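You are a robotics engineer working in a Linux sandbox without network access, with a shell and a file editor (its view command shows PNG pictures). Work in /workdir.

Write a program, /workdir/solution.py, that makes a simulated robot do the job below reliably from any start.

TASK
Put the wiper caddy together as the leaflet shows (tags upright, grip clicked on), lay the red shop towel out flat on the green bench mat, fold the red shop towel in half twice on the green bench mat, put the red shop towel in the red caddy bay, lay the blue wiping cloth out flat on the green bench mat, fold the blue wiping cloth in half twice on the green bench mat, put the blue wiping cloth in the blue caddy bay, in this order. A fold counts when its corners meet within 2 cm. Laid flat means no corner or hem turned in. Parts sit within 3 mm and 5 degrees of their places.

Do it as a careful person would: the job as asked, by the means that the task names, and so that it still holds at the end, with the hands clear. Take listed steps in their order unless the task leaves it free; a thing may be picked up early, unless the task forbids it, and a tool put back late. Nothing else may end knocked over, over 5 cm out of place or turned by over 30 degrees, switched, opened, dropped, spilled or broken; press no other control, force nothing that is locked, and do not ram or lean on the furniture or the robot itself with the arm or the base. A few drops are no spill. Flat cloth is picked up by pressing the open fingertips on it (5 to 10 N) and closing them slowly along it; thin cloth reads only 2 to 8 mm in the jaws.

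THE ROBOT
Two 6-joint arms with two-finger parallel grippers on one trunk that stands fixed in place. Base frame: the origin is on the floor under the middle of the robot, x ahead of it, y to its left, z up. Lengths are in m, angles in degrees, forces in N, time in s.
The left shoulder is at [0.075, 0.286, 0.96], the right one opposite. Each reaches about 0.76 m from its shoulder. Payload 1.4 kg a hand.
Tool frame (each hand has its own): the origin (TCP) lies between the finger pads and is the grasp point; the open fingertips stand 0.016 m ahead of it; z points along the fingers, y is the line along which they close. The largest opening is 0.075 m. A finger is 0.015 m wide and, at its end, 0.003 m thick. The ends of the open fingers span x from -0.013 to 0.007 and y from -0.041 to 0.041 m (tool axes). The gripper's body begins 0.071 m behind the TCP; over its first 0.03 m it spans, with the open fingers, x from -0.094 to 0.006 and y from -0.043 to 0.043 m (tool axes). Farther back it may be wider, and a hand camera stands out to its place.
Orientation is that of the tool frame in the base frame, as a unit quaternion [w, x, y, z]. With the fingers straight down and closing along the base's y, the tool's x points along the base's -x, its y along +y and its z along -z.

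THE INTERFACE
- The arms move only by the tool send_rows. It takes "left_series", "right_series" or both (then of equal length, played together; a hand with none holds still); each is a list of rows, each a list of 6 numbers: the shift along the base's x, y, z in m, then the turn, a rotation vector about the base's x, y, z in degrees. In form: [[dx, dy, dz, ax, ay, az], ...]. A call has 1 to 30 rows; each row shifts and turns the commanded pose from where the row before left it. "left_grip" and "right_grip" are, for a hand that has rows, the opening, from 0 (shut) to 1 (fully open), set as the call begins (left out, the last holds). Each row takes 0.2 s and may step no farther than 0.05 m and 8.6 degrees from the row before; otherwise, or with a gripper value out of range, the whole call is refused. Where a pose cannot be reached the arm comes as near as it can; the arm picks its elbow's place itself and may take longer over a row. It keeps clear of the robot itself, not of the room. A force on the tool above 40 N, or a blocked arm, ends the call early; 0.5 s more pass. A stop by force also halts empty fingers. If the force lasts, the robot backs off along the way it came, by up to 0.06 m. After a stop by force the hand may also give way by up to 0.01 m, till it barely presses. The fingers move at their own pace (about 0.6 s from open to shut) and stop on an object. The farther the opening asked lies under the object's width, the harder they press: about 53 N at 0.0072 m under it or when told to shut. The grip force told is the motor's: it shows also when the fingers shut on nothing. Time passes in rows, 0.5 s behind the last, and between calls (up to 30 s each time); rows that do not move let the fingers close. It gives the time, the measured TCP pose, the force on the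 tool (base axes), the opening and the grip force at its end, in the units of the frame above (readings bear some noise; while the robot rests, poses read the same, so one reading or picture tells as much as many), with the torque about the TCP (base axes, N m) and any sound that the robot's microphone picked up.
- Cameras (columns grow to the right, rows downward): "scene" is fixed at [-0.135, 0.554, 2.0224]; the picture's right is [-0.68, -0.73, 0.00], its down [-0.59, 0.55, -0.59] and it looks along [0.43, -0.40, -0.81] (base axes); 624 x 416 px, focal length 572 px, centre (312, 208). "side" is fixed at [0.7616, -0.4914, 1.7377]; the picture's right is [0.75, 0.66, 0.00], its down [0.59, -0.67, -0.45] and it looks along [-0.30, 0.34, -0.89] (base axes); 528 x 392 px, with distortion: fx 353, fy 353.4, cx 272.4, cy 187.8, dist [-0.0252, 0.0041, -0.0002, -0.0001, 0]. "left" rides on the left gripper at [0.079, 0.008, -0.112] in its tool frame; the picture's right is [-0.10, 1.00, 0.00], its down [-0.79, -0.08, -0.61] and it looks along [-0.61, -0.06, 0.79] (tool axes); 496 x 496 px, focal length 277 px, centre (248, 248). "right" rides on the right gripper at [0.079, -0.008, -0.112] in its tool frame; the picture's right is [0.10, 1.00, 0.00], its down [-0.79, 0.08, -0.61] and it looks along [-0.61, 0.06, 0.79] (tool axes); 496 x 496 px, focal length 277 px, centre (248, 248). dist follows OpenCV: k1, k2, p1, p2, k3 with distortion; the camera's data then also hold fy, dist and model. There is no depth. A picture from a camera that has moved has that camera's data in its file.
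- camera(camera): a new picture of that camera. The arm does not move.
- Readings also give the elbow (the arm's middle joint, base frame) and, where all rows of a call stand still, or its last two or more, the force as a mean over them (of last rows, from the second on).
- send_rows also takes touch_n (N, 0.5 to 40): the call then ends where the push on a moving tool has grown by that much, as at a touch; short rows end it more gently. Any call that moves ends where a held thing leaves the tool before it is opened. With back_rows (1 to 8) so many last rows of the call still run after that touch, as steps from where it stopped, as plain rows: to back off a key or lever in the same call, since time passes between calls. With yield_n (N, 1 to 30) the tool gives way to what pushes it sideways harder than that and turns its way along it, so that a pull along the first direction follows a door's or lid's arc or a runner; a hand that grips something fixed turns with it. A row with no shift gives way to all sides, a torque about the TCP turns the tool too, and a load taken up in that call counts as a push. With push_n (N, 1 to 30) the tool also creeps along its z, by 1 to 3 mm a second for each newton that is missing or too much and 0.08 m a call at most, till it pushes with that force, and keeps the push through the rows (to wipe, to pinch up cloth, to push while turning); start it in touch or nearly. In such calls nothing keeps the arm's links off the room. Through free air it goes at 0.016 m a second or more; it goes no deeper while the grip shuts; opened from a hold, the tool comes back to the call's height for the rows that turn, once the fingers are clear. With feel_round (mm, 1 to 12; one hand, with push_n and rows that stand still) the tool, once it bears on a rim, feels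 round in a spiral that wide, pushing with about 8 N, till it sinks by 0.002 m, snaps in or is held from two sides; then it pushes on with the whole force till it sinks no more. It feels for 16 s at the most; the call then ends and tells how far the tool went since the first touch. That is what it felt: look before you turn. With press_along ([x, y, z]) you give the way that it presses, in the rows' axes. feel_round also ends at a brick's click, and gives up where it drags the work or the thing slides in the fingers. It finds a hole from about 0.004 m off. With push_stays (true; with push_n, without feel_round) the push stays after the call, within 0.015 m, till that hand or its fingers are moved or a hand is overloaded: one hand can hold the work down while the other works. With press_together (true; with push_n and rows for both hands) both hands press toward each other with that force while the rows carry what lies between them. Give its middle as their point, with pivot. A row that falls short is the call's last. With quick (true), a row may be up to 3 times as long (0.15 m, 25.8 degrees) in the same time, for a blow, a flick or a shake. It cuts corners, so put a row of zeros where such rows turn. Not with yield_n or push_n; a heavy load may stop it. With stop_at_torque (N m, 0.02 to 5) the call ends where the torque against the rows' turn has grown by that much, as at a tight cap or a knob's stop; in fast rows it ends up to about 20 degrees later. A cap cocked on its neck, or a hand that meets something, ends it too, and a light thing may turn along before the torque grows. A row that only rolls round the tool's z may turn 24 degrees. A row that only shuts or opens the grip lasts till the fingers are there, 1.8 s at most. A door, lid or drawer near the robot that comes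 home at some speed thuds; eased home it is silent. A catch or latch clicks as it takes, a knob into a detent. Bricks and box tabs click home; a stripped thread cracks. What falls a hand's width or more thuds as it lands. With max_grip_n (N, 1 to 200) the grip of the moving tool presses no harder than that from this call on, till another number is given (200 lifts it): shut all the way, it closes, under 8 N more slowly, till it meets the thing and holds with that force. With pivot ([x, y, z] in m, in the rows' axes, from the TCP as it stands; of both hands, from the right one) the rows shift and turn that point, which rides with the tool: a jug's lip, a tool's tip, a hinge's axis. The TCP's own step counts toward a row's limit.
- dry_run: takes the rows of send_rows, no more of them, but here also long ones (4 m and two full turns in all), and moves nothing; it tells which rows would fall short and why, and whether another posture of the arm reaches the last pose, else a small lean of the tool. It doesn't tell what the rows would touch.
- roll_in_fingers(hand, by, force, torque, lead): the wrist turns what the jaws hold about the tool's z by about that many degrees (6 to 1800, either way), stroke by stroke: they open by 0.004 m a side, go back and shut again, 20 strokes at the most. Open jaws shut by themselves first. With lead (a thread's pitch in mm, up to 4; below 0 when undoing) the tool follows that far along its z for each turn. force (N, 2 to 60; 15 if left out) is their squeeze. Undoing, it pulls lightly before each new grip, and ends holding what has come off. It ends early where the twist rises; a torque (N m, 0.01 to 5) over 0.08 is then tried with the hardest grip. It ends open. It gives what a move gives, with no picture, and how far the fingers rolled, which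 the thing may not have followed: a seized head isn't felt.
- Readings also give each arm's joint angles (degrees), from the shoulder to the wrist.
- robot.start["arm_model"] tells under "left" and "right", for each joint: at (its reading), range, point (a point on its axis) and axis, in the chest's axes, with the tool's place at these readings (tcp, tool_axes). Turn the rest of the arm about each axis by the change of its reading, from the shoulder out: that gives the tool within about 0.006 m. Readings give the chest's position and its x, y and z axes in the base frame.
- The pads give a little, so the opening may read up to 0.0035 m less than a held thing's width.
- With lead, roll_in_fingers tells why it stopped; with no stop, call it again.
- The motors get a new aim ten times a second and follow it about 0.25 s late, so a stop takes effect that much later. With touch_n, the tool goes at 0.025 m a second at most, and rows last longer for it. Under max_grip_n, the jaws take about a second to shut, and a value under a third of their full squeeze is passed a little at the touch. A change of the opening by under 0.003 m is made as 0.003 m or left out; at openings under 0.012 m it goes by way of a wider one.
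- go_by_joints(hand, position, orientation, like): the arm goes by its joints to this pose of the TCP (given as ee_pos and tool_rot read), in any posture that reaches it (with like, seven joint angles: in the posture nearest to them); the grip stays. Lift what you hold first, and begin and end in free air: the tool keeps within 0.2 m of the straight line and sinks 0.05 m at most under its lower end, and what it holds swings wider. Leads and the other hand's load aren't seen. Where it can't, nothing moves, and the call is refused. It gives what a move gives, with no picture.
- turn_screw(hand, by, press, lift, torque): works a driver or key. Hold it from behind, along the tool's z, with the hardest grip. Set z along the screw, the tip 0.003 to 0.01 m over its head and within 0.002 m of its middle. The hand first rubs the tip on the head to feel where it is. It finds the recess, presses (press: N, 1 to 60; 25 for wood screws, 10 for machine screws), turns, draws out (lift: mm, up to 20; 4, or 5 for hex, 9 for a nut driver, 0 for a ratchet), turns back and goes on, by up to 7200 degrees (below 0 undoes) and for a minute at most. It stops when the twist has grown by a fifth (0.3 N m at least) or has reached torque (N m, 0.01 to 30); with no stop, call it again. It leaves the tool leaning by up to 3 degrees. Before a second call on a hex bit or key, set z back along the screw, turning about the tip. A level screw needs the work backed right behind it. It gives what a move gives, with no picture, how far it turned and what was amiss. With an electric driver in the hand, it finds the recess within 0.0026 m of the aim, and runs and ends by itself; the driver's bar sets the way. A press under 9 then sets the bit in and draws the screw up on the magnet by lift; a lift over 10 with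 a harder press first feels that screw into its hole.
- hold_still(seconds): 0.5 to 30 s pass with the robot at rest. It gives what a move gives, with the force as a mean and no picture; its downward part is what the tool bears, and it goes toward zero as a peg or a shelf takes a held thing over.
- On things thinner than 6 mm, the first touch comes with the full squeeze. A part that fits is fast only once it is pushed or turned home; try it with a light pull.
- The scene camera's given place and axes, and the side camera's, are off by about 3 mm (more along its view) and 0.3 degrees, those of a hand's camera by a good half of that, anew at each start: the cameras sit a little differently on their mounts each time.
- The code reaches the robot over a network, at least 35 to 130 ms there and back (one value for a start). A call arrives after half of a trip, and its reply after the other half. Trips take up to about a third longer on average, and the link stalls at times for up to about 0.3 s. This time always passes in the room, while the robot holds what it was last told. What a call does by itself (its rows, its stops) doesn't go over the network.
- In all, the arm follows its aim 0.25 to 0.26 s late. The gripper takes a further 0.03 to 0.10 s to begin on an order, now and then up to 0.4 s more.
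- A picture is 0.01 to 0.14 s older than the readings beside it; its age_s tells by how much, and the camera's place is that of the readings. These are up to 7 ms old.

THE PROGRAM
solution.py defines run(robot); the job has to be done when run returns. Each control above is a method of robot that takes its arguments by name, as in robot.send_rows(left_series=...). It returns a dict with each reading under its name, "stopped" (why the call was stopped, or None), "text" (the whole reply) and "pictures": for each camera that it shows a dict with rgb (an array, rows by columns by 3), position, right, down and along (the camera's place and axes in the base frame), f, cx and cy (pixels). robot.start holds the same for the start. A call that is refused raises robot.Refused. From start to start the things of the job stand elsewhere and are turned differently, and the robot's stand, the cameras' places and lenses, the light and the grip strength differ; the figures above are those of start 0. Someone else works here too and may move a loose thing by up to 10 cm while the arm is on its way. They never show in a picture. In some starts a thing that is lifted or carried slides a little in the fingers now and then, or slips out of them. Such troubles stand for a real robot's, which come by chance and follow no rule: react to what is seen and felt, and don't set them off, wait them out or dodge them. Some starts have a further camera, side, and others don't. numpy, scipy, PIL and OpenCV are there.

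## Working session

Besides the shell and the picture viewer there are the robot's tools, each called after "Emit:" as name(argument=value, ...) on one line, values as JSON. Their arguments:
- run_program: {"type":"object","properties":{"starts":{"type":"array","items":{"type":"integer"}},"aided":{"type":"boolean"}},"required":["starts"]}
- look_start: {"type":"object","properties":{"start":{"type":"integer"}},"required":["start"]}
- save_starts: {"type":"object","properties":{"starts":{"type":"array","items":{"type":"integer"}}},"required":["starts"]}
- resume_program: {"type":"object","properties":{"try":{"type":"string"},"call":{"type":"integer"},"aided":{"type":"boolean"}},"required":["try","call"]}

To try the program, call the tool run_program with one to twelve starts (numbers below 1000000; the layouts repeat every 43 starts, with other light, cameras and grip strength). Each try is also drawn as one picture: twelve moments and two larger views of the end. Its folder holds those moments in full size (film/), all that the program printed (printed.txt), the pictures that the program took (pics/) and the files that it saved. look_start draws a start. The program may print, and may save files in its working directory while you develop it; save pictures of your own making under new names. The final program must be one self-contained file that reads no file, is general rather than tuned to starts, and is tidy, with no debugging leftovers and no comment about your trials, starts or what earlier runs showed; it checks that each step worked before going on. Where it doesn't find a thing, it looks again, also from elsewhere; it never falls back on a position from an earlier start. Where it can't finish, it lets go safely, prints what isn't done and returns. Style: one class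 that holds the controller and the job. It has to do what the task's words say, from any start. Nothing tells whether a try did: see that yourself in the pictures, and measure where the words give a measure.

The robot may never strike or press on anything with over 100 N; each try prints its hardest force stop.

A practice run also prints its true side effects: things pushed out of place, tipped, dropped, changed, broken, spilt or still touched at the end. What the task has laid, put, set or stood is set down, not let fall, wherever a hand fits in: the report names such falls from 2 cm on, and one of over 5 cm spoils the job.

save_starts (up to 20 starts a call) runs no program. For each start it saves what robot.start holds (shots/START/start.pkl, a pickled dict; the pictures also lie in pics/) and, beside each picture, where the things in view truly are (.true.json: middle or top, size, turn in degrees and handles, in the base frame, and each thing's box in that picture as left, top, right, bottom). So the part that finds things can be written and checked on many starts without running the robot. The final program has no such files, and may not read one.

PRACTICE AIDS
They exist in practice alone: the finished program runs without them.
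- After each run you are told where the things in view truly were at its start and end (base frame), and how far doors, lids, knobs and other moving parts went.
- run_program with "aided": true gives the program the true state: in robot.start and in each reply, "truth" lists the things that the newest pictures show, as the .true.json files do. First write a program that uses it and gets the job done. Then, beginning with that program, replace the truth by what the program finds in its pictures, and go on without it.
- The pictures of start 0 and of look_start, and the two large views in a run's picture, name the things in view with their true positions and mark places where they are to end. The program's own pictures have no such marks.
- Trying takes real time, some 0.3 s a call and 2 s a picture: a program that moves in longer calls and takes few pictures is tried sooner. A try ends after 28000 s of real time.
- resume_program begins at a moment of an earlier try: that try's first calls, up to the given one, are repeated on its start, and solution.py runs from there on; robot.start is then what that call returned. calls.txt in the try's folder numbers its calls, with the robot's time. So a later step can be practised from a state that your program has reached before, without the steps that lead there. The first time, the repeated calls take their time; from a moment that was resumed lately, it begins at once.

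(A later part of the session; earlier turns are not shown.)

```bash
cd /workdir && cat src/20_core.py
```

```text
class CaddyJob:
    """The controller for both arms, and the job that it does with them."""

    def __init__(self, robot):
        self.robot = robot
        self.reading = robot.start
        self.bench = (BENCH_HEIGHT * Z, np.eye(3))
        self.caddy = self.leaflet = None
        self.parts = {}
        self.overview = []
        self.command = {hand: self.read_pose(hand) for hand in HANDS}
        self.joints = {hand: arm_joints(hand, self.command[hand])[0] for hand in HANDS}
        self.play = {hand: np.zeros(6) for hand in HANDS}
        self.error = {hand: np.zeros(len(ERROR_SPREAD)) for hand in HANDS}
        self.doubt = {hand: np.diag(ERROR_SPREAD ** 2) for hand in HANDS}
        self.mount_shift = {hand: np.zeros(3) for hand in HANDS}
        self.mount = {hand: compose(inverse(self.read_pose(hand)), self.given_camera(robot.start['pictures'][hand]))
                      for hand in HANDS}
        self.gains = dict.fromkeys(robot.start['pictures'])
        self.fixed = {name: None for name in robot.start['pictures'] if name not in HANDS}

    # ------------------------------------------------------------ where the hands are

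    def read_pose(self, hand):
        """The tool's pose in the base frame as the motors tell it."""
        w, x, y, z = self.reading[hand + '_tool_rot']
        return np.array(self.reading[hand + '_ee_pos'], float), Rotation.from_quat([x, y, z, w]).as_matrix()

    def to_bench(self, hand, pose):
        """Where the tool truly is when the motors read this pose."""
        error = error_terms(hand, pose, self.play[hand]) @ self.error[hand]
        return compose(inverse(self.bench), nudged(pose, error))

    def to_motors(self, hand, pose, rounds=2):
        """What the motors read when the tool truly has this pose."""
        read = true = compose(self.bench, pose)
        for _ in range(rounds):
            read = nudged(true, -error_terms(hand, read, self.play[hand]) @ self.error[hand])
        return read

    def pose(self, hand):
        return self.to_bench(hand, self.read_pose(hand))

    def aim(self, hand):
        return self.to_bench(hand, self.command[hand])

    def trail(self, hand):
        """How far the tool lags behind its command."""
        return self.aim(hand)[0] - self.pose(hand)[0]

    def opening(self, hand):
        return self.reading[hand + '_opening']

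    def shoulder(self, hand):
        return carried(inverse(self.bench), ARM_FOOT * [1, SIDE[hand], 1])

    def bearing(self, hand, point):
        return heading(point - self.shoulder(hand))

    def room(self, hand, pose):
        """The least room, in degrees, that a joint has left at this pose."""
        return np.degrees(arm_joints(hand, self.to_motors(hand, pose, 1))[1])

    def within_reach(self, hand, pose, room=2.0, ahead=0.0):
        """The pose, leaning toward or away from the shoulder as little as the arm needs,
        about the point that lies so far ahead of the TCP."""
        read = self.to_motors(hand, pose, 1)
        axis = np.radians(toward(self.bearing(hand, pose[0] - pose[1] @ WRIST_TO_TCP) - 90))
        best = -np.inf, 0
        for lean in sorted(range(-40, 91, 2), key=abs):
            leaning = nudged(read, np.r_[0, 0, 0, lean * self.bench[1] @ axis], carried(read, ahead * Z))
            left = np.degrees(arm_joints(hand, leaning)[1])
            if left >= min(room, best[0] + 0.5):
                best = left, lean
            if left >= room:
                break
        return nudged(pose, np.r_[0, 0, 0, best[1] * axis], carried(pose, ahead * Z))

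    def balls(self, hand, pose):
        centres, radii = arm_balls(hand, compose(self.bench, pose))
        return carried(inverse(self.bench), centres), radii

    def trunk_gap(self, hand, pose):
        centres, radii = arm_balls(hand, compose(self.bench, pose))
        return (np.maximum(centres[:, 0] - TRUNK_FRONT, centres[:, 2] - TRUNK_TOP) - radii)[:len(HAND_BALLS) + 2].min()

    def pushing(self, hand, pose, force):
        """The command under which the soft joints hold this pose while the fingertips exert the force."""
        axes, points, tool = arm_axes(hand, arm_joints(hand, self.to_motors(hand, pose))[0])
        give = np.cross(axes, carried(tool, FINGERTIP * Z) - points) @ (self.bench[1] @ force) / JOINT_STIFFNESS
        return self.to_bench(hand, nudged(tool, give @ np.c_[np.cross(axes, tool[0] - points), axes]))

    def arm_gap(self, poses):
        """The least distance between the two arms; a hand that is not named stays where it is."""
        return ball_gap(*[self.balls(hand, poses.get(hand) or self.pose(hand)) for hand in HANDS])

    def clear_of_each_other(self, poses):
        """The poses, leaning apart about their fingertips as little as the arms need."""
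        for lean in range(0, 50, 2):
            leaning = {hand: nudged(pose, np.r_[0, 0, 0, np.radians(lean) * toward(-90 - 75 * SIDE[hand])],
                                    carried(pose, FINGERTIP * Z)) for hand, pose in poses.items()}
            if self.arm_gap(leaning) > 0.012:
                return leaning
        return poses

    def reach_down(self, hand, point, yaw=None, room=4.0):
        """The most upright pose at a point; the yaw follows the arm unless it is given."""
        point = np.asarray(point, float)
        yaw = self.bearing(hand, point) if yaw is None else yaw
        return self.within_reach(hand, (point, hand_rotation(yaw)), room)

    def tips(self, hand):
        return carried(self.pose(hand), FINGERTIP * Z)

    def tips_pose(self, hand, point, rotation):
        """A pose with the fingertips at a point, as near the rotation as the arm can reach."""
        return self.within_reach(hand, (point - FINGERTIP * rotation[:, 2], rotation), 4.0, FINGERTIP)

    # ------------------------------------------------------------ moving

    def send(self, paths, openings=None, **options):
        """Run the hands through poses given as the motors read them; tells whether they got through."""
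        count = len(next(iter(paths.values())))
        for part in np.array_split(np.arange(count), -(-count // 30)):
            poses = {hand: [self.command[hand]] + [path[i] for i in part] for hand, path in paths.items()}
            arguments = dict(options)
            for hand, path in poses.items():
                arguments[hand + '_series'] = [np.r_[b[0] - a[0], np.degrees(to_rotvec(b[1] @ a[1].T))].tolist()
                                               for a, b in zip(path, path[1:])]
            for hand, width in (openings or {}).items():
                arguments[hand + '_grip'] = float(np.clip(width / FULL_OPENING, 0, 1))
            self.note(self.robot.send_rows(**arguments))
            short = re.search(r'\brows? (\d+)', self.reading['text'])
            for hand, path in poses.items():
                if 'lies on the row' in self.reading['text']:
                    line = [nudged(a, share * np.r_[b[0] - a[0], to_rotvec(b[1] @ a[1].T)])
                            for a, b in zip(path, path[1:]) for share in np.linspace(0, 1, 21)]
                    self.command[hand] = min(line, key=lambda pose: length(pose[0] - self.reading[hand + '_ee_pos']))
                elif self.reading['stopped'] or hand + ' hand out of reach' in self.reading['text']:
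                    self.command[hand] = self.read_pose(hand)
                else:
                    self.command[hand] = path[min(int(short.group(1)), len(part))] if short else path[-1]
            if self.reading['stopped'] or short:
                return False
        return True

    def note(self, reading):
        """Take in a reading, and follow on which side of its backlash each joint lies."""
        self.reading = reading
        for hand in HANDS:
            q = arm_joints(hand, self.read_pose(hand))[0]
            self.play[hand] = np.clip(self.play[hand] + (q - self.joints[hand]) / 0.004, -1, 1)
            self.joints[hand] = q

    def wrist_state(self, hand, pose):
        """Swing and yaw of a pose, the yaw counted so that the wrist never has to pass its stop."""
        swing, yaw = swing_and_yaw(pose[1])
        middle = self.bearing(hand, pose[0] - pose[1] @ WRIST_TO_TCP)
        return np.r_[np.degrees(swing), middle + wrap(yaw - middle)]

    def move(self, goals, speed=0.2, spin=38.0, openings=None, rest=0, **options):
        """Move each hand in straight lines to its pose, or through its list of poses."""
        routes = {hand: [self.aim(hand)] + (goal if isinstance(goal, list) else [goal]) for hand, goal in goals.items()}
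        paths = {hand: [] for hand in routes}
        for leg in range(len(next(iter(routes.values()))) - 1):
            ends = {hand: [np.r_[pose[0], self.wrist_state(hand, pose)] for pose in route[leg:leg + 2]]
                    for hand, route in routes.items()}
            seconds = max(max(length(b[:3] - a[:3]) / speed, length(b[3:] - a[3:]) / spin) for a, b in ends.values())
            rows = int(seconds / 0.2 + 0.98) or 1
            for row in range(rows):
                poses = {}
                for hand, (a, b) in ends.items():
                    state = a + (b - a) * (row + 1) / rows
                    rotation = from_rotvec(np.radians(state[3:6])) @ hand_rotation(state[6])
                    out = (state[:3] - self.shoulder(hand)) * [1, 1, 0]
                    position = state[:3] + max(0, NEAREST_REACH - length(out)) * unit(out)
                    poses[hand] = self.within_reach(hand, (position, rotation), 1.0)
                for hand, pose in self.clear_of_each_other(poses).items():
                    paths[hand].append(self.inside_stops(hand, self.to_motors(hand, pose)))
        paths = self.subdivided(paths, 3 if options.get('quick') else 1)
        return self.send({hand: path + path[-1:] * rest for hand, path in paths.items()}, openings, **options)

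    @staticmethod
    def inside_stops(hand, pose):
        q, room = arm_joints(hand, pose)
        return pose if room >= 0 else arm_axes(hand, np.clip(q, *JOINT_RANGE.T))[2]

    def move_on(self, goals, **options):
        """A short move that allows for how far each tool now trails its command."""
        trail = {hand: twist_between(self.pose(hand), self.aim(hand)) for hand in goals}
        return self.move({hand: [nudged(pose, trail[hand]) for pose in (goal if isinstance(goal, list) else [goal])]
                          for hand, goal in goals.items()}, **options)

    def subdivided(self, paths, allowance):
        """The paths with further rows put in wherever a step is too long for one."""
        last = {hand: self.command[hand] for hand in paths}
        finer = {hand: [] for hand in paths}
        for poses in zip(*paths.values()):
            steps = {hand: np.r_[pose[0] - last[hand][0], to_rotvec(pose[1] @ last[hand][1].T)]
                     for hand, pose in zip(paths, poses)}
            rows = 1 + int(max(max(length(s[:3]) / 0.049, length(s[3:]) / 0.148) for s in steps.values()) / allowance)
            for hand, step in steps.items():
                finer[hand] += [nudged(last[hand], step * (row + 1) / rows) for row in range(rows)]
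                last[hand] = finer[hand][-1]
        return finer

    def follow(self, steps, **options):
        """Move through steps, each of which gives a pose for every hand that takes part."""
        return self.move({hand: [step[hand] for step in steps] for hand in steps[0]}, **options)

    def shift(self, hands, shift, **options):
        return self.move({hand: shifted(self.aim(hand), shift) for hand in hands}, **options)

    def set_fingers(self, openings, rows=1, **options):
        return self.send({hand: [self.command[hand]] * rows for hand in openings}, openings, **options)

    def park_pose(self, hand):
        return self.reach_down(hand, at_height(self.shoulder(hand) + 0.24 * toward(35 * SIDE[hand]), 0.25))

    def park(self, *hands):
        self.move({hand: self.park_pose(hand) for hand in hands})

    # ------------------------------------------------------------ seeing

    @staticmethod
    def given_camera(picture):
        axes = np.array([picture['right'], picture['down'], picture['along']], float).T
        return np.array(picture['position'], float), Rotation.from_matrix(axes).as_matrix()

    def make_view(self, name, picture):
        """A picture with its colour masks and the best known place of its camera."""
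        lens = picture.get('dist')
        if self.gains[name] is None:
            self.gains[name] = white_balance(picture['rgb'])
        image = picture['rgb'].astype(np.float32) * (1 if self.gains[name] is None else self.gains[name])
        view = {'name': name, 'image': image, **colour_masks(image),
                'focus': np.array([picture['f'], picture.get('fy', picture['f'])], float),
                'centre': np.array([picture['cx'], picture['cy']], float) - 0.5,
                'lens': np.zeros(2) if lens is None else np.array(lens[:2], float)}
        if name in HANDS:
            view['tool'] = self.to_bench(name, compose(self.given_camera(picture), inverse(self.mount[name])))
            view['camera'] = compose(view['tool'], shifted(self.mount[name], self.mount_shift[name]))
        else:
            view['camera'] = self.fixed[name] or compose(inverse(self.bench), self.given_camera(picture))
        balls = [ball for hand in HANDS if hand != name for ball in zip(*self.balls(hand, self.pose(hand)))]
        view['clear'] = 1 - hidden_pixels(view, self.opening(name) if name in HANDS else 0, balls)
        return view

    def picture(self, name):
        return self.make_view(name, self.robot.camera(camera=name)['pictures'][name])

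    def look(self, hand):
        """A picture from a hand, placed by the mat and the caddy in it; the arm's error is learnt from that."""
        view = self.picture(hand)
        if length(self.read_pose(hand)[0] - self.command[hand][0]) > 0.016:
            self.command[hand] = self.read_pose(hand)
        terms = error_terms(hand, self.read_pose(hand), self.play[hand])
        terms = np.kron(np.eye(2), self.bench[1].T) @ terms
        covariance = terms @ self.doubt[hand] @ terms.T + np.diag(POSE_NOISE ** 2)
        twist, information = self.register(view, view['tool'][0], covariance)
        view['tool'] = nudged(view['tool'], twist)
        spread = self.doubt[hand] @ terms.T
        self.error[hand] = self.error[hand] + spread @ np.linalg.solve(covariance, twist)
        gain = np.linalg.solve(np.eye(6) + information @ covariance, information)
        self.doubt[hand] = self.doubt[hand] - spread @ ((gain + gain.T) / 2) @ spread.T
        return view

    def open_edges(self, view, colour):
        """The outline points of a colour that the caddy's walls and parts do not cause."""
        pixels = outline_points(view, view[colour])
        if self.caddy is None or not len(pixels):
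            return pixels
        parts = covered(view, [box_corners(place, PART_SIZE[name]) for name, place in self.parts.items()])
        pixels = pixels[sample(parts, pixels) == 0]
        at_rim = carried(inverse(self.caddy), on_plane(view, pixels, CADDY_TOP))[:, :2]
        outside = (abs(at_rim) - CADDY_HALF).max(1)
        return pixels[outside > 0.015] if colour == 'green' else pixels[outside < -0.012]

    def register(self, view, about, covariance):
        """Fit the camera's place, and the caddy's, to the edges of the mat and the bays' coloured floors."""
        edges = {colour: self.open_edges(view, colour) for colour in ('green', 'red', 'blue')}

        def misfit(x):
            camera = nudged(view['camera'], x[:6], about)
            off = [rectangle_misfit(view, edges['green'], camera, (MAT_TOP * Z, np.eye(3)), MAT_HALF)]
            for colour in BAY_X if self.caddy else ():
                caddy = nudged(self.caddy, np.array([x[6], x[7], 0, 0, 0, x[8]]))
                patch = compose(caddy, (np.array([BAY_X[colour], 0, PATCH_TOP]), np.eye(3)))
                off.append(rectangle_misfit(view, edges[colour], camera, patch, PATCH_HALF) + 0.2)
            return np.concatenate(off)

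        joint = np.diag(np.r_[np.zeros(6), 0.002, 0.002, 0.01] ** 2)
        joint[:6, :6] = covariance
        widest = max(4.0, 1.5 * view['focus'][0] * np.sqrt(np.diag(covariance)[3:].max()))
        scales = np.r_[np.geomspace(widest, 0.7, int(4 * np.log(widest / 0.7))), 0.7]
        x, information, off = robust_fit(misfit, joint, scales)
        view['support'] = int((abs(off) < 1).sum())
        view['caddy moved'] = np.sign(abs(off[len(edges['green']):]) - 1.5).sum() > 25
        if view['support'] < 40:
            return np.zeros(6), np.zeros((6, 6))
        view['camera'] = nudged(view['camera'], x[:6], about)
        if self.caddy:
            self.caddy = nudged(self.caddy, np.array([x[6], x[7], 0, 0, 0, x[8]]))
        loose = information[6:, 6:] + np.linalg.inv(joint[6:, 6:])
        return x[:6], information[:6, :6] - information[:6, 6:] @ np.linalg.solve(loose, information[6:, :6])

    @staticmethod
    def match_rectangles(views, rectangles, low, high, yaws):
        """The level pose that best lays coloured rectangles (colour, x of the middle, half size)
        over what the views show, and the share of them that is seen."""
        step = 0.006
        grid = level_grid(low, high, step, PATCH_TOP)
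        seen = {colour: np.max([sample(view[colour], project(view, grid)) for view in views], 0).astype(np.float32)
                for colour, _, _ in rectangles}
        around = level_grid([-0.27, -0.27], [0.271, 0.271], step, 0.0)
        best = None
        for yaw in yaws:
            score = 0
            for colour, middle, half in rectangles:
                off = (abs((around @ turn(Z, yaw))[..., :2] - [middle, 0]) - half).max(-1)
                kernel = (off < 0) - 0.5 * ((off >= 0) & (off < 0.025))
                score = score + cv2.filter2D(seen[colour], -1, kernel / (off < 0).sum(), borderType=cv2.BORDER_CONSTANT)
            if best is None or score.max() > best[0]:
                best = score.max(), at_height(grid.reshape(-1, 3)[score.argmax()], 0.0), turn(Z, yaw)
        return best[1:], best[0] / len(rectangles)

    def find_mat(self):
        """Set the bench frame on the green mat."""
        views = [self.picture(name) for name in self.fixed]
        for attempt in range(4):
            mat, share = self.match_rectangles(views, [('green', 0.0, MAT_HALF)], (0.0, -0.9), (1.0, 0.9), range(-42, 43, 3))
            if share > 0.75:
                break
            hand = HANDS[attempt % 2]
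            self.move({hand: self.reach_down(hand, [0.35, 0.1 * SIDE[hand] * (attempt // 2 * 2 + 1), 0.36])})
            views.append(self.picture(hand))
            self.park(hand)
        else:
            raise RuntimeError('the green mat is not to be seen')
        edges = [outline_points(view, view['green'], 2) for view in views]

        def place(x):
            return nudged(mat, np.array([x[0], x[1], 0, 0, 0, x[2]]))

        def misfit(x):
            return np.concatenate([rectangle_misfit(view, pixels, view['camera'], shifted(place(x), MAT_TOP * Z), MAT_HALF)
                                   for view, pixels in zip(views, edges)])

        self.bench = compose(self.bench, place(robust_fit(misfit, np.diag([0.02, 0.02, 0.05]) ** 2, [8, 6, 4, 4])[0]))

    def find_caddy(self):
        """Find the caddy by the coloured floors of its bays; gives a view of it."""
        bays = [(colour, x, PATCH_HALF) for colour, x in BAY_X.items()]
        for target in ((0.02, -0.25, 0), (0.1, -0.36, 0), (0.0, -0.14, 0)):
            self.fly({'right': self.view_pose('right', target, 0.46, 0, 14)})
            self.caddy = None
            caddy, share = self.match_rectangles([self.look('right')], bays, (-0.35, -0.7), (0.45, 0.7), range(-180, 180, 4))
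            if share > 0.6:
                self.caddy = caddy
                return self.look('right')
        raise RuntimeError('the caddy is not to be seen')

    def view_pose(self, hand, target, distance, yaw=None, slant=8.0):
        """A pose from which the hand's camera sees the target clear of the fingers, slant degrees off plumb."""
        target = np.asarray(target, float)
        yaw = self.bearing(hand, target) if yaw is None else yaw
        sight = turn(Y, -14) @ Z
        for lean in sorted(range(-45, 70, 3), key=abs):
            rotation = turn(toward(self.bearing(hand, target) - 90), lean) @ hand_rotation(yaw, slant - 14)
            pose = target - rotation @ (distance * sight + self.mount[hand][0]), rotation
            if self.room(hand, pose) > 3 and length((pose[0] - self.shoulder(hand))[:2]) > NEAREST_REACH + 0.02:
                return pose
        return self.reach_down(hand, target + (distance - 0.1) * Z)

    def calibrate(self):
        """Find the mat and the caddy, and learn each arm's and each camera's error from pictures of them."""
        self.park(*HANDS)
        self.find_mat()
        views = []
        for hand in HANDS:
            ahead = self.bearing(hand, np.zeros(3))
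            for target, distance, yaw, slant in (((0, 0, 0), 0.46, 0, 14), ((0.02, 0, 0), 0.36, 55, 14),
                                                 ((-0.03, 0, 0), 0.34, -55, 14), ((0, 0.12 * SIDE[hand], 0), 0.36, 0, 35)):
                self.move({hand: self.view_pose(hand, target, distance, ahead + yaw, slant)})
                views.append(self.look(hand))
            if hand == 'left':
                self.park(hand)
        views = [views[0], views[4], self.find_caddy()]
        self.park('right')
        for name in self.fixed:
            view = self.picture(name)
            caddy = self.caddy
            self.register(view, view['camera'][0], np.diag([0.012] * 3 + [0.008] * 3) ** 2)
            self.fixed[name], self.caddy = view['camera'], caddy
            views.append(view)
        self.leaflet = search_leaflet(views)
```

```bash
cd /workdir && cat src/40_cloth.py
```

```text
    # ------------------------------------------------------------ finding and pinching cloth

    def survey(self, colour):
        """The shape of a cloth on the mat, from both hands' cameras."""
        self.move({hand: self.within_reach(hand, (np.array([-0.13, 0.13 * SIDE[hand], 0.33]),
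                                                  hand_rotation(-20 * SIDE[hand])), 4.0) for hand in HANDS},
                  openings=dict.fromkeys(HANDS, 0.0))
        return self.whole_cloth(colour, [self.look(hand) for hand in HANDS])

    def whole_cloth(self, colour, views):
        """The cloth's shape, with further looks at whatever part of it the views miss."""
        places = [(-0.08, 0.33), (0.17, 0.33), (0.0, 0.0), (0.05, 0.45), (0.2, 0.1)]
        for _ in range(5):
            cloth = cloth_shape(colour, views)
            if cloth and len(cloth['unseen']) < 4:
                break
            place = cloth['unseen'][len(cloth['unseen']) // 2] if cloth else places.pop(0)
            if cloth:
                place = place + 0.3 * (cloth['middle'] - place)
            hand = 'left' if place[1] > -0.02 else 'right'
            self.move({hand: self.view_pose(hand, at_height(place, 0), 0.4), OTHER[hand]: self.park_pose(OTHER[hand])})
            views.append(self.look(hand))
        return cloth_shape(colour, views)

    @staticmethod
    def on_cloth(point, rotation):
        """The pose at which the fingertips' lowest edge lies on flat cloth at a point."""
        height = CLOTH_TOP + max(-0.007 * rotation[2, 0], 0.013 * rotation[2, 0])
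        return at_height(point, height) - FINGERTIP * rotation[:, 2], rotation

    def over_cloth(self, hand, point, height, yaw, lean, tilt=np.zeros(3)):
        """A pose with the fingertips at a height over flat cloth, leaning less where the trunk is in the way."""
        for lean in np.arange(lean, -31, -5):
            pose = shifted(self.on_cloth(point, tipped(tilt) @ hand_rotation(yaw, lean)), height * Z)
            pose = self.within_reach(hand, pose, 2.0, FINGERTIP)
            if self.trunk_gap(hand, pose) > 0.027:
                break
        return pose

    def stances(self, hand, choices, opening):
        """For choices of (cost, yaw, points): the ways to set both fingertips level on the cloth
        at those points, as (cost, poses, the arm's balls at each), cheapest first."""
        found = []
        for (cost, yaw, points), lean in itertools.product(choices, range(-10, 51, 10)):
            poses = [self.on_cloth(point, hand_rotation(yaw, lean)) for point in points]
            if arm_joints(hand, compose(self.bench, poses[0]))[1] > -0.2:
                room = min(self.room(hand, pose) for pose in poses)
                if room > 3:
                    found.append((cost + (lean / 22) ** 2 + max(0, 12 - room) / 10, poses))
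        clear = ((cost, poses, [self.balls(hand, pose) for pose in poses])
                 for cost, poses in sorted(found, key=lambda stance: stance[0])
                 if all(self.trunk_gap(hand, pose) > 0.035 and self.gap_to_things(hand, pose, opening) > 0.008 for pose in poses))
        return list(itertools.islice(clear, 45))

    def pinch_stances(self, hand, cloth, target, width, yaw=None):
        """The stances for pinching near a target, with the ridge along yaw if that is given."""
        first = self.bearing(hand, at_height(target, 0)) if yaw is None else yaw
        choices = []
        for off in range(-165, 181, 15):
            spot = pinch_spot(cloth, target, first + off, width)
            cost = length(spot - target) / 0.012 + abs(off) / 120 + (0 if yaw is None else abs(wrap(off, 180)) / 20)
            choices.append((cost, first + off, [spot]))
        return self.stances(hand, choices, width)

    @staticmethod
    def best_stance(stances):
        """Of each hand's stances the cheapest that keep the arms apart: their poses (None if there are none) and cost."""
        for chosen in sorted(itertools.product(*stances.values()), key=lambda chosen: sum(stance[0] for stance in chosen)):
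            if len(chosen) == 1 or min(map(ball_gap, chosen[0][2], chosen[1][2])) > 0.03:
                return {hand: stance[1] for hand, stance in zip(stances, chosen)}, sum(stance[0] for stance in chosen)
        return None, np.inf

    def stroke(self, lines, force=3.5):
        """Press the shut fingertips on the cloth at the start of each hand's line and slide it to the line's end."""
        stances = {}
        for hand, (start, end) in lines.items():
            ahead = self.bearing(hand, at_height(start, 0))
            points = [start, end, end + 0.015 * unit(end - start)]
            stances[hand] = self.stances(hand, [(abs(off) / 120, ahead + off, points) for off in range(-105, 106, 15)], 0.0)
        poses = self.best_stance(stances)[0]
        if poses is None:
            return False
        say('STROKE', {h: self.wrist_state(h, p[0]).round().tolist() for h, p in poses.items()}, lines)
        ways = {hand: unit(at_height(end - start, 0)) for hand, (start, end) in lines.items()}
        self.hover({hand: path[0] for hand, path in poses.items()}, 0.0)
        trail = {hand: self.aim(hand)[0] - self.pose(hand)[0] for hand in poses}
        self.press({hand: path[0] for hand, path in poses.items()}, force)
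        self.move({hand: shifted(self.pushing(hand, path[1], force * (0.7 * ways[hand] - Z)), trail[hand])
                   for hand, path in poses.items()}, speed=0.06)
        lack = {hand: np.clip((path[1][0] - self.pose(hand)[0]) @ ways[hand], 0, 0.015) for hand, path in poses.items()}
        if max(lack.values()) > 0.003:
            self.move({hand: shifted(self.aim(hand), lack[hand] * ways[hand]) for hand in poses}, speed=0.05)
        self.move({hand: [shifted(self.pose(hand), rise * Z) for rise in (0.012, 0.06)] for hand in poses}, speed=0.12)
        return True

    def hover(self, poses, opening):
        """Bring the hands to just above poses on the bench."""
        height = max(0.1, min(self.pose(hand)[0][2] for hand in poses) - 0.18)
        return self.move({hand: [shifted(pose, height * Z), shifted(pose, 0.014 * Z)] for hand, pose in poses.items()},
                         openings=dict.fromkeys(poses, opening), max_grip_n=200)

    def holds_cloth(self, hands):
        return all(self.opening(hand) > 0.0008 for hand in hands)

    def press(self, poses, force):
        """Set the fingertips down at the poses and press on the bench."""
        trail = {hand: self.aim(hand)[0] - self.pose(hand)[0] for hand in poses}
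        return self.move({hand: [shifted(pose, trail[hand]), shifted(self.pushing(hand, pose, -force * Z), trail[hand])]
                          for hand, pose in poses.items()}, speed=0.035)

    def pinch(self, poses, width):
        """Press the open fingertips on the cloth and close them; tells whether every hand has caught it."""
        height = max(0.1, min(self.pose(hand)[0][2] for hand in poses) - 0.18)
        route = {hand: [shifted(pose, height * Z), shifted(pose, 0.012 * Z)] for hand, pose in poses.items()}
        for attempt in range(3):
            if not self.move(route, openings=dict.fromkeys(route, width + 0.006 * attempt), max_grip_n=200):
                return False
            self.press({hand: poses[hand] for hand in route}, PINCH_FORCE)
            self.set_fingers(dict.fromkeys(route, 0.0))
            route = {hand: [shifted(pose, rise * Z) for rise in (0.02, 0.03, 0.012)]
                     for hand, pose in poses.items() if not self.holds_cloth([hand])}
            if not route:
                break
            self.move({hand: path[0] for hand, path in route.items()})
        self.move({hand: shifted(pose, 0.03 * Z) for hand, pose in poses.items()}, speed=0.1)
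        return self.holds_cloth(poses)

    def let_go(self, hands, width=0.03):
        self.set_fingers(dict.fromkeys(hands, width))
        self.shift(hands, 0.08 * Z)

    def put_down(self, hands):
        """Give up a grip: lower whatever cloth the hands hold, and let go of it."""
        self.move({hand: shifted(self.pose(hand), (0.012 - self.tips(hand)[2]) * Z) for hand in hands}, speed=0.08)
        self.let_go(hands)
        return False
```

```bash
cd /workdir && cat src/50_fold.py; cat dev/devtail.py; cat exp/r.py exp/common.py; cat dev/go.sh build.sh dev/see.sh
```

```text
    # ------------------------------------------------------------ spreading a cloth

    def draw_out(self, cloth):
        """Lift a heap by a jutting corner and trail it across the mat; gives the places where it was let go."""
        hand = 'left' if cloth['middle'][1] > 0.0 else 'right'
        choices = []
        for corner in cloth['corners']:
            for cost, poses, _ in self.pinch_stances(hand, cloth, corner['point'] + 0.02 * corner['inward'], 0.05)[:1]:
                merit = length(corner['point'] - cloth['middle']) + 0.06 * corner_merit(corner) - 0.012 * cost
                choices.append((merit + self.random.normal(0, 0.005), poses[0]))
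        if not choices:
            raise RuntimeError(f"the {cloth['colour']} cloth is out of reach")
        pose = max(choices, key=lambda choice: choice[0])[1]
        self.park(OTHER[hand])
        self.plan({hand: pose})
        if self.pinch({hand: pose}, 0.05):
            side = SIDE[hand]
            route = [at_height(0.6 * cloth['middle'] + 0.4 * pose[0][:2], 0.4), (0, -0.13 * side, 0.41),
                     (0, 0.12 * side, 0.06), (0, 0.16 * side, 0.026)]
            self.move({hand: [self.reach_down(hand, point) for point in route]})
        self.let_go([hand], 0.05)
        return [self.tips(hand)[:2]]

    def plan_lay(self, cloth, handled):
        """Both hands' poses for pinching the ends of a hem, one not handled just now if possible,
        and the way along x (1 or -1) that this hem faces; None if there is no such pair."""
        hems = [(merit * 0.45 ** sum(any(length(end['point'] - place) < 0.07 for place in handled) for end in ends), *ends)
                for merit, *ends in likely_hems(cloth)]
        best, plan = 0, None
        for merit, a, b in sorted(hems, key=lambda hem: -hem[0])[:5]:
            along = unit(b['point'] - a['point'])
            inward = np.array([-along[1], along[0]])
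            ends = [end['point'] + 0.018 * end['inward'] + (PINCH_WIDTH / 2 + self.H - 0.013) * inward for end in (a, b)]
            for left, right in (ends, ends[::-1]):
                if merit > best and abs(wrap(heading(left - right) - 90)) < 100:
                    poses, cost = self.best_stance({
                        'left': self.pinch_stances('left', cloth, left, PINCH_WIDTH, heading(right - left)),
                        'right': self.pinch_stances('right', cloth, right, PINCH_WIDTH, heading(left - right))})
                    if merit / (1 + 0.1 * cost) > best:
                        best = merit / (1 + 0.1 * cost)
                        plan = {hand: path[0] for hand, path in poses.items()}, np.sign(cross(inward, right - left))
        return plan

    def lay_out(self, grips, way):
        """Lift the cloth by the ends of a hem, pull that taut, trail the cloth onto the mat
        and wipe the hem flat; gives the places where it was let go."""
        self.plan(grips)
        if not self.pinch(grips, PINCH_WIDTH):
            self.put_down(HANDS)
            return [pose[0][:2] for pose in grips.values()]
        line = self.tips('left') - self.tips('right')
        swing = wrap(90 - heading(line))
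        yaws = {hand: np.clip(self.wrist_state(hand, grips[hand])[3] + swing + 28 * SIDE[hand], -85, 85) - 28 * SIDE[hand]
                for hand in HANDS}
        leans = {'left': 16 * (yaws['left'] < -60), 'right': 6 * (yaws['right'] > 60)}
        middle = np.array([np.clip(0.4 - self.bench[0][0], -0.018, 0.018), 0.01 + max(0, length(line) - 0.25) / 2, 0])
        ahead, hanging, width = way * X, CLOTH_SIDE - PINCH_WIDTH - self.H, min(length(line), 0.3)
        trail = dict.fromkeys(HANDS, 0)

        def step(along, height, tilt=0, opening=0.0, force=None):
            poses = {}
            for hand in HANDS:
                point = middle + along * ahead + SIDE[hand] * width / 2 * Y
                across = (tipped(tilt * ahead) @ hand_rotation(yaws[hand]))[:, 1]
                finger = across * np.sign(across @ ahead) * opening / 2
                pose = self.over_cloth(hand, point - finger, height - finger[2], yaws[hand], leans[hand], tilt * ahead)
                poses[hand] = shifted(pose if force is None else self.pushing(hand, pose, force), trail[hand])
            return poses

        self.follow([{hand: shifted(self.aim(hand), 0.08 * Z) for hand in HANDS}, step(-0.08, hanging + 0.07)])
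        trail = {hand: self.trail(hand) * [1, 0, 1] for hand in HANDS}
        for _ in range(5):
            width += 0.025
            self.follow([step(-0.08, hanging + 0.07)], speed=0.1)
            reached = length(self.tips('left') - self.tips('right'))
            if width - reached > 0.015 or width > 0.3:
                break
        width = reached + 0.012
        say('PINCH width', round(reached, 3), [self.opening(hand) for hand in HANDS], way, yaws)
        landing = hanging - CLOTH_SIDE / 2 - 0.45 * self.H - 0.0165
        self.follow([step(-0.17, hanging + 0.06), step(-0.17, hanging + 0.015), step(-0.125, hanging - 0.02),
                     step(landing - 0.025, self.H + 0.025, -15), step(landing, self.H + 0.008, -15)], speed=0.18)
        trail = {hand: self.trail(hand) * [1, 0, 1] for hand in HANDS}
        down, wiping = landing - self.sweep, 4 * (0.7 * ahead - Z)
        self.follow([step(down, 0.002, -15), step(down, 0, 0, 0, -4 * Z), step(down, 0, self.tilt + 8, 0.005, -4 * Z)], speed=0.04, spin=25)
        self.follow([step(down + 0.04, 0, self.tilt, 0.064, wiping), step(CLOTH_SIDE / 2 - self.H, 0, self.tilt - 1, 0.064, wiping)],
                    speed=0.04, openings=dict.fromkeys(HANDS, 0.06))
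        self.follow([{hand: shifted(self.pose(hand), rise * Z) for hand in HANDS} for rise in (0.015, 0.08)], speed=0.12)
        return [np.array([0.11 * way, 0.12 * side]) for side in (1, -1)]

    # ------------------------------------------------------------ folding and stowing

    def fold_once(self, cloth):
        """Lift the flat cloth by the middle of its left and right hems, and trail it onto the mat away from the robot."""
        corners = cloth_corners(cloth)
        ends = {'left': corners[:2].mean(0), 'right': corners[2:].mean(0)}
        inward = {hand: unit(ends[OTHER[hand]] - ends[hand]) for hand in HANDS}
        grips = self.best_stance({hand: self.stances(hand, [(0, heading(inward[hand]), [ends[hand] + 0.017 * inward[hand]])], PINCH_WIDTH)
                                  for hand in HANDS})[0]
        if grips is None:
            return False
        self.plan({hand: path[0] for hand, path in grips.items()})
        if not self.pinch({hand: path[0] for hand, path in grips.items()}, PINCH_WIDTH):
            return self.put_down(HANDS)
        width = length(self.tips('left') - self.tips('right'))
        hanging, spine = (CLOTH_SIDE - PINCH_WIDTH) / 2, np.clip(0.455 - self.bench[0][0], -0.02, 0.12)
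        trail = dict.fromkeys(HANDS, 0)

        def step(along, height, tilt=0, stretch=0.012):
            return {hand: shifted(self.over_cloth(hand, (spine + along, 0.015 + SIDE[hand] * (width + stretch) / 2), height,
                                                  -90 * SIDE[hand], 11 + 7 * SIDE[hand], tilt * X), trail[hand]) for hand in HANDS}

        self.follow([{hand: shifted(self.aim(hand), 0.11 * Z) for hand in HANDS}, step(-hanging - 0.045, hanging + 0.02)], speed=0.12)
        self.shot('up1')
        trail = {hand: self.trail(hand) * [1, 0, 1] for hand in HANDS}
        self.follow([step(-hanging - 0.04, hanging + 0.006), step(0.01 - hanging, hanging - 0.015),
                     step(-0.03, 0.03, 35), step(0, 0.006, 35)], speed=0.1)
        held = self.holds_cloth(HANDS)
        self.follow([step(0, 0.009, 35, 0)], openings=dict.fromkeys(HANDS, 0.016), rest=1)
        self.follow([step(0.02, 0.025, 35, 0), step(0.02, 0.1, 18, 0)], speed=0.1)
        return held

    def take_hems(self, colour, hem, ahead):
        """Pinch both hems of the strip with the left hand; gives the place, or None if that failed.
        A pinch catches only the layers that it touches, so the upper hem is first pushed back off the lower one."""
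        def at(inside, height=0.0):
            return self.over_cloth('left', hem + inside * ahead, height, heading(ahead), 20)

        self.hover({'left': at(0.016)}, PINCH_WIDTH)
        for attempt in range(6):
            trail = self.trail('left')
            lower, upper = hem_edges(self.picture('left'), colour, hem, ahead)
            if not -0.02 < lower < 0.025:
                break
            if upper - lower < 0.007:
                self.press({'left': at(upper + 0.017)}, 2)
                self.move({'left': shifted(self.pushing('left', at(lower + 0.031), 2 * (0.6 * ahead - Z)), trail)}, speed=0.04)
                for _ in range(4):
                    lower, upper = hem_edges(self.picture('left'), colour, hem, ahead)
                    if upper - lower > 0.0097:
                        break
                    self.shift(['left'], min(0.005, 0.0115 + lower - upper) * ahead, speed=0.04)
                self.move({'left': [shifted(self.pose('left'), 0.012 * Z), at(upper - 0.002, 0.012)]}, speed=0.08)
                continue
            inside = max(upper - 0.003, lower + 0.0075)
            self.press({'left': at(inside)}, PINCH_FORCE)
            self.set_fingers({'left': 0.0})
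            self.move({'left': at(inside, 0.02)}, speed=0.08, openings={'left': 0.0})
            view = self.picture('left')
            below = hem + (lower + 0.004) * ahead + np.linspace(-0.01, 0.01, 9)[:, None] * np.cross(Z, ahead)
            say('PINCHH', self.opening('left'), sample(view[colour], project(view, below))); self.corners('hem')
            if self.holds_cloth(['left']) and sample(view[colour], project(view, below)).mean() < 0.8:
                return hem + inside * ahead
            self.press({'left': at(inside)}, 2)
            self.set_fingers({'left': PINCH_WIDTH})
            self.move({'left': [shifted(self.pose('left'), 0.012 * Z), at(inside, 0.014)]}, speed=0.08)
        self.shift(['left'], 0.08 * Z)
        return None

    def fold_again(self, cloth):
        """Lift the strip by the middle of its hems and of its spine, and trail it onto the mat toward the right."""
        corners = np.c_[cloth_corners(cloth), np.full(4, CLOTH_TOP)]
        left = unit(corners[0] + corners[1] - corners[2] - corners[3])
        ahead, yaw = np.cross(left, Z), heading(left) - 90
        stances = self.stances('right', [(0, yaw, [corners[::3].mean(0) - 0.028 * ahead])], PINCH_WIDTH)
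        if not stances:
            return False
        far = stances[0][1][0]
        self.park('right')
        hem = self.take_hems(cloth['colour'], corners[1:3].mean(0), ahead)
        if hem is None:
            return False
        turns = sorted(itertools.product(range(0, 56, 5), range(0, 46, 5), range(-30, 31, 15)),
                       key=lambda choice: np.hypot(choice[0], choice[1] - 20) + 0.7 * abs(choice[2]))
        aside = (shifted(self.on_cloth(hem, tipped(tilt * left) @ hand_rotation(yaw + skew, lean)), 0.005 * Z)
                 for tilt, lean, skew in turns)
        aside = next((pose for pose in aside if self.room('left', pose) > 2 and self.arm_gap({'left': pose, 'right': far}) > 0.014
                      and self.trunk_gap('left', pose) > 0.025 and self.gap_to_things('left', pose, 0) > 0.008), None)
        if aside is None:
            say('PINCH no room')
            return self.put_down(['left'])
        self.move({'left': [shifted(self.aim('left'), -0.01 * Z), aside],
                   'right': [shifted(far, 0.03 * ahead - 0.15 * left + 0.15 * Z), shifted(far, 0.015 * ahead - 0.05 * left + 0.03 * Z)]},
                  openings={'right': PINCH_WIDTH + 0.002})
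        self.move({'right': shifted(far, 0.016 * Z)}, speed=0.1)
        self.press({'right': far}, PINCH_FORCE + 1)
        self.set_fingers({'right': 0.0})
        say('PINCHS', self.opening('right'), self.wrist_state('left', aside).round(), self.wrist_state('right', far).round()); self.shot('spine', ['right'])
        if not self.holds_cloth(HANDS):
            return self.put_down(HANDS)
        width, middle = length(self.tips('right') - self.tips('left')), (self.tips('right') + self.tips('left')) / 2
        hanging, end = (CLOTH_SIDE - PINCH_WIDTH) / 2, 0.015

        def step(along, height, tilt, stretch=0.012):
            return {'left': self.over_cloth('left', (middle[0] - (width + stretch) / 2, end - along), height, 0, 20, (45 - tilt) * Y),
                    'right': self.over_cloth('right', (middle[0] + (width + stretch) / 2, end - along), height, 0, 2, -tilt * Y)}

        self.follow([step(end - middle[1], 0.03, 15), step(end - middle[1], 0.11, 23), step(-hanging - 0.05, hanging + 0.02, 30)], speed=0.1)
        self.shot('up2')
        self.follow([step(-hanging - 0.045, hanging + 0.006, 30), step(0.015 - hanging, hanging - 0.02, 30),
                     step(-0.03, 0.03, 42), step(0, 0.008, 42)], speed=0.1)
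        held = self.holds_cloth(HANDS)
        self.follow([step(0, 0.011, 42, 0)], openings=dict.fromkeys(HANDS, 0.02), rest=1)
        self.follow([step(0.025, 0.025, 42, 0), step(0.025, 0.1, 30, 0)], speed=0.1)
        return held

    def scoop(self, cloth):
        """Slide a finger of the right hand under the spine of the folded cloth and grip all its layers."""
        corners = np.c_[cloth_corners(cloth), np.full(4, MAT_TOP)]
        spine, left = corners[2:].mean(0), unit(corners[0] + corners[1] - corners[2] - corners[3])

        def blade(inside, height, tilt, opening=0.05):
            rotation = tipped(-tilt * left) @ hand_rotation(heading(left) - 90)
            return spine + inside * left + height * Z + rotation @ [0, opening / 2 + 0.003, -FINGERTIP - 0.002], rotation

        tilt = next((tilt for tilt in range(66, 44, -3) if self.room('right', blade(-0.007, 0, tilt)) > 2
                     and self.gap_to_things('right', blade(-0.007, 0, tilt), 0.05) > 0.004), None)
        if tilt is None:
            return False
        self.park('left')
        self.move({'right': [blade(-0.007, 0.09, tilt), blade(-0.007, 0.008, tilt)]}, openings={'right': 0.05}, max_grip_n=200)
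        trail = self.trail('right')
        self.move({'right': shifted(blade(-0.007, -0.003, tilt), trail)}, speed=0.03)
        off = self.pose('right')[0] - blade(-0.007, 0, tilt)[0]
        say('PINCH scoop', tilt, trail, off); self.shot('scoop', ['right'])
        trail[2] += off[2]
        self.move({'right': [shifted(blade(inside, height, tilt), trail) for inside, height in ((-0.004, 0.0015), (self.deep, 0.003))]}, speed=0.06)
        self.shot('in', ['right'])
        self.move({'right': shifted(blade(self.deep, 0.014, tilt - 8), trail)}, speed=0.06)
        self.move({'right': shifted(blade(self.deep + 0.002, 0.026, tilt - 16, 0.0), trail)}, speed=0.05, openings={'right': 0.0}, rest=1)
        say('PINCHE', self.opening('right')); self.shot('shut', ['right'])
        if not self.holds_cloth(['right']):
            return self.put_down(['right'])
        self.move({'right': [blade(0.05, 0.08, 25, 0.0), blade(0.07, 0.16, 10, 0.0), blade(0.0, 0.25, 0, 0.0)]}, speed=0.14)
        return True

    def stow(self, cloth):
        """Carry the folded cloth by its spine, and trail it into its bay over the caddy's far wall."""
        if not self.scoop(cloth):
            return False

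        def step(y, height, tilt=0):
            point = carried(self.caddy, [BAY_X[cloth['colour']] - 0.003, y, 0])
            return {'right': self.over_cloth('right', point, height, heading(self.caddy[1][:, 0]), 14, tilt * self.caddy[1][:, 1])}

        self.follow([step(0.06, 0.25), step(-0.135, 0.23), step(-0.135, 0.16)], speed=0.15)
        self.shot('over', ['right', 'scene'])
        self.follow([step(-0.085, 0.145, 10), step(-0.03, 0.115, 25)], speed=0.08)
        self.shot('rim', ['right', 'scene'])
        self.follow([step(0.005, 0.06, 25), step(0.035, 0.03, 12), step(0.055, 0.014, 0)], speed=0.08)
        self.shot('down', ['right', 'scene'])
        held = self.holds_cloth(['right'])
        self.follow([step(0.055, 0.016)], openings={'right': 0.022}, rest=1)
        self.follow([step(0.052, 0.04), step(0.04, 0.16)], speed=0.1)
        return held

# ======================= development harness (not part of the final program)
import sys, pickle, time, os, traceback, builtins
sys.path.insert(0, '/workdir/dev')
from logbot import Log
np.set_printoptions(precision=4, suppress=True, linewidth=200)
cv2.setNumThreads(1)
def say(*a):
    with open('dev.txt', 'a') as f: builtins.print(*a, file=f)
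class Dev(CaddyJob):
    def __init__(self, robot):
        self.robot = Log(robot); self.reading = robot.start
        if 'right' in robot.start['pictures'] and 'left' in robot.start['pictures']: super().__init__(self.robot)
        self.t0 = time.time(); os.makedirs('st', exist_ok=True)
    def state(self): return {k: v for k, v in self.__dict__.items() if k not in ('robot', 'reading', 't0', 'overview')}
    def mark(self, name=''):
        pickle.dump(self.state(), open('st/%04d.pkl' % self.robot.n, 'wb')); say('### MARK', name, 'call', self.robot.n, 'real %.0f' % (time.time() - self.t0), 'sim', self.reading.get('time'))
    def restore(self, run, call):
        self.__dict__.update(pickle.load(open('/workdir/runs/%s/st/%04d.pkl' % (run, call), 'rb'))); self.robot.n = call; self.overview = []; self.__dict__.setdefault('parts', {}); self.__dict__.setdefault('leaflet', (np.array([0.25,0,0.0]), turn(Y,30))); self.__dict__.setdefault('gains', {n: np.ones(3, np.float32) for n in ('left','right','scene','side')})
    def send(self, paths, openings=None, **options):
        t = time.time(); goal = {h: p[-1] for h, p in paths.items()}; ok = super().send(paths, openings, **options); r = self.reading
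        who = [f.name for f in traceback.extract_stack()[:-1] if f.name not in ('send', 'move', 'shift', 'set_fingers')][-1]
        say(self.robot.n, who, '%dr %.0fs t=%.0f' % (len(next(iter(paths.values()))), time.time() - t, r['time']), *['| %s %s e%s F%s op %.1f/%.0f' % (h[0], (self.pose(h)[0] * 1000).round(1).tolist(), ((self.read_pose(h)[0] - goal[h][0]) * 1000).round(1).tolist(), r[h + '_ft_force'], r[h + '_opening'] * 1000, r[h + '_grip_force']) for h in paths], options or '', '' if ok else 'STOP %s' % r['stopped'])
        extra = [l for l in r['text'].split('\n') if not l.startswith(('time', 'left_', 'right_', 'chest', 'left joints', 'right joints', 'stops so far'))]
        if extra: say('    >>', extra)
        return ok
    def picture(self, name):
        view = super().picture(name); view['n'] = self.robot.n; self.keep(view); return view
    def keep(self, view):
        with open('views.pkl', 'ab') as f: pickle.dump(dict({k: v for k, v in view.items() if not (isinstance(v, np.ndarray) and v.size > 1000)}, gain=self.gains[view['name']], bench=self.bench, caddy=self.caddy, truth=dict(self.robot.truth), hands={h: (self.pose(h), self.opening(h)) for h in HANDS}), f)
    def look(self, hand):
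        before = self.pose(hand); view = super().look(hand); self.keep(view)
        say(self.robot.n, 'look', hand, 'support', view['support'], 'innov', ((view['tool'][0] - before[0]) * 1000).round(1), np.degrees(to_rotvec(view['tool'][1] @ before[1].T)).round(2), '' if not self.caddy else 'caddy %s %.2f' % ((self.caddy[0][:2] * 1000).round(1), heading(self.caddy[1][:, 0])))
        return view
    def true(self, name, key='centre'):
        return np.array(self.robot.truth[name][key]) - np.array(self.robot.truth['green bench mat']['top']) + MAT_TOP * Z
    def report(self, name, held=None):
        self.picture('right')
        t = self.robot.truth; n = {'grip': 'carry grip'}.get(name, name); o = ''
        if 'wiper caddy' in t:
            c = t['wiper caddy']; R = turn(Z, c['yaw'] + 90); p = R.T @ (np.array(t[n]['centre']) - c['centre']) + [0, 0.004, 0.025 - PART_SIZE[name][2] / 2] - PART_SEAT[name][0]
            o = 'true %s yaw %.0f tilt %s caddy %s' % ((turn(Z, -PART_SEAT[name][1]) @ p * 1000).round(0), wrap(t[n].get('yaw', 0) - c['yaw'] - 90 - PART_SEAT[name][1], 180), t[n].get('tilt'), (self.true('wiper caddy')[:2] * 1000 - [40, -301]).round())
        if held:
            b = compose(inverse(self.seat_of(name)), compose(self.pose('right'), held)); o += ' belief %s %s' % ((b[0] * 1000).round(1), np.degrees(to_rotvec(b[1])).round(1))
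        say('REPORT', self.robot.n, name, o)
NAME = {'red': 'red shop towel', 'blue': 'blue wiping cloth'}
def _plan(self, P): pickle.dump((self.seen_n, P), open('plans.pkl', 'ab'))
def _shot(self, t, cams=('left',)):
    if not self.pics: return
    for h in cams: self.picture(h)
    self.corners(t)
def _corners(self, t):
    c = self.true(self.nm, 'own_corners'); say('HANG', t, (c*1000).round().astype(int).tolist(), np.sort(length(c[:, None] - c[None])[np.triu_indices(4, 1)] * 1000).round())
def _whole(self, colour, views):
    n0 = self.robot.n; cloth = CaddyJob.whole_cloth(self, colour, views); self.nm = NAME[colour]; self.seen_n = self.robot.n
    if cloth:
        cloth['ns'] = [v['n'] for v in views]; pickle.dump((self.robot.n, cloth), open('cloths.pkl', 'ab'))
        try: f = [np.round(x * 1000).astype(int).tolist() for x in rectangle_faults(cloth, 0, 0)]
        except Exception as e: f = repr(e)
        say('TOP', self.robot.n, colour, '%.4f' % cloth['area'], self.robot.truth.get(self.nm, {}).get('lies_open'), f, 't=%.0f' % self.reading['time'])
        if self.nm in self.robot.truth: self.corners('top')
        self.mark('seen')
    return cloth
Dev.plan, Dev.shot, Dev.corners, Dev.whole_cloth = _plan, _shot, _corners, _whole
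Dev.pics = False; Dev.seen_n = 0; Dev.random = np.random.default_rng(0); Dev.H = 0.014; Dev.sweep = 0.014; Dev.tilt = 7; Dev.fol = 0.028
Dev.deep = 0.017
def run(robot):
    j=Dev(robot); j.restore('031_start7',152); col='blue'; j.nm=NAME[col]; j.pics=True
    body(j,col)
def body(j,col):
    j.parts={n:j.seat_of(n) for n in PART_SIZE}
    j.fold_again(last_cloth('031_start7',152)); j.stow(j.survey(col)); bay_look(j,col)
def last_cloth(run,n):
    with open('/workdir/runs/%s/cloths.pkl'%run,'rb') as f:
        while True:
            k,c=pickle.load(f)
            if k==n: return c
def bay_look(j,col):
    j.move({'right':j.view_pose('right',carried(j.caddy,[BAY_X[col],0,0]),0.3)},openings={'right':0}); j.picture('right'); j.corners('bay')
cd /workdir; ./build.sh "$@" exp/r.py /tmp/m.py && python3 dev/mock.py 1 && ./build.sh "$@" exp/r.py
#!/bin/bash
# usage: build.sh [experiment.py]   (no argument: the final program)
cd /workdir
if [ -n "$1" ]; then cat src/[1-8]*.py dev/devtail.py "$@" > solution.py; else cat src/*.py > solution.py; fi
cat src/[1-8]*.py > dev/lib.py
python3 -m py_compile solution.py
cd /workdir; bash dev/last.sh "${1:-TOP|PINCH|>>|HANG|SIDES}" 200 0.0015 4; R=$(ls runs | tail -1); cd dev; python3 hands.py $R 6 200 0 9999 ${2:-130}
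python3 -c "
import cv2,numpy as np
a=cv2.imread('/workdir/v/a.png');b=cv2.imread('/workdir/v/b.png');w=max(a.shape[1],b.shape[1])
cv2.imwrite('/workdir/v/c.png',np.vstack([np.pad(i,((0,0),(0,w-i.shape[1]),(0,0))) for i in (b,a)]))"
```

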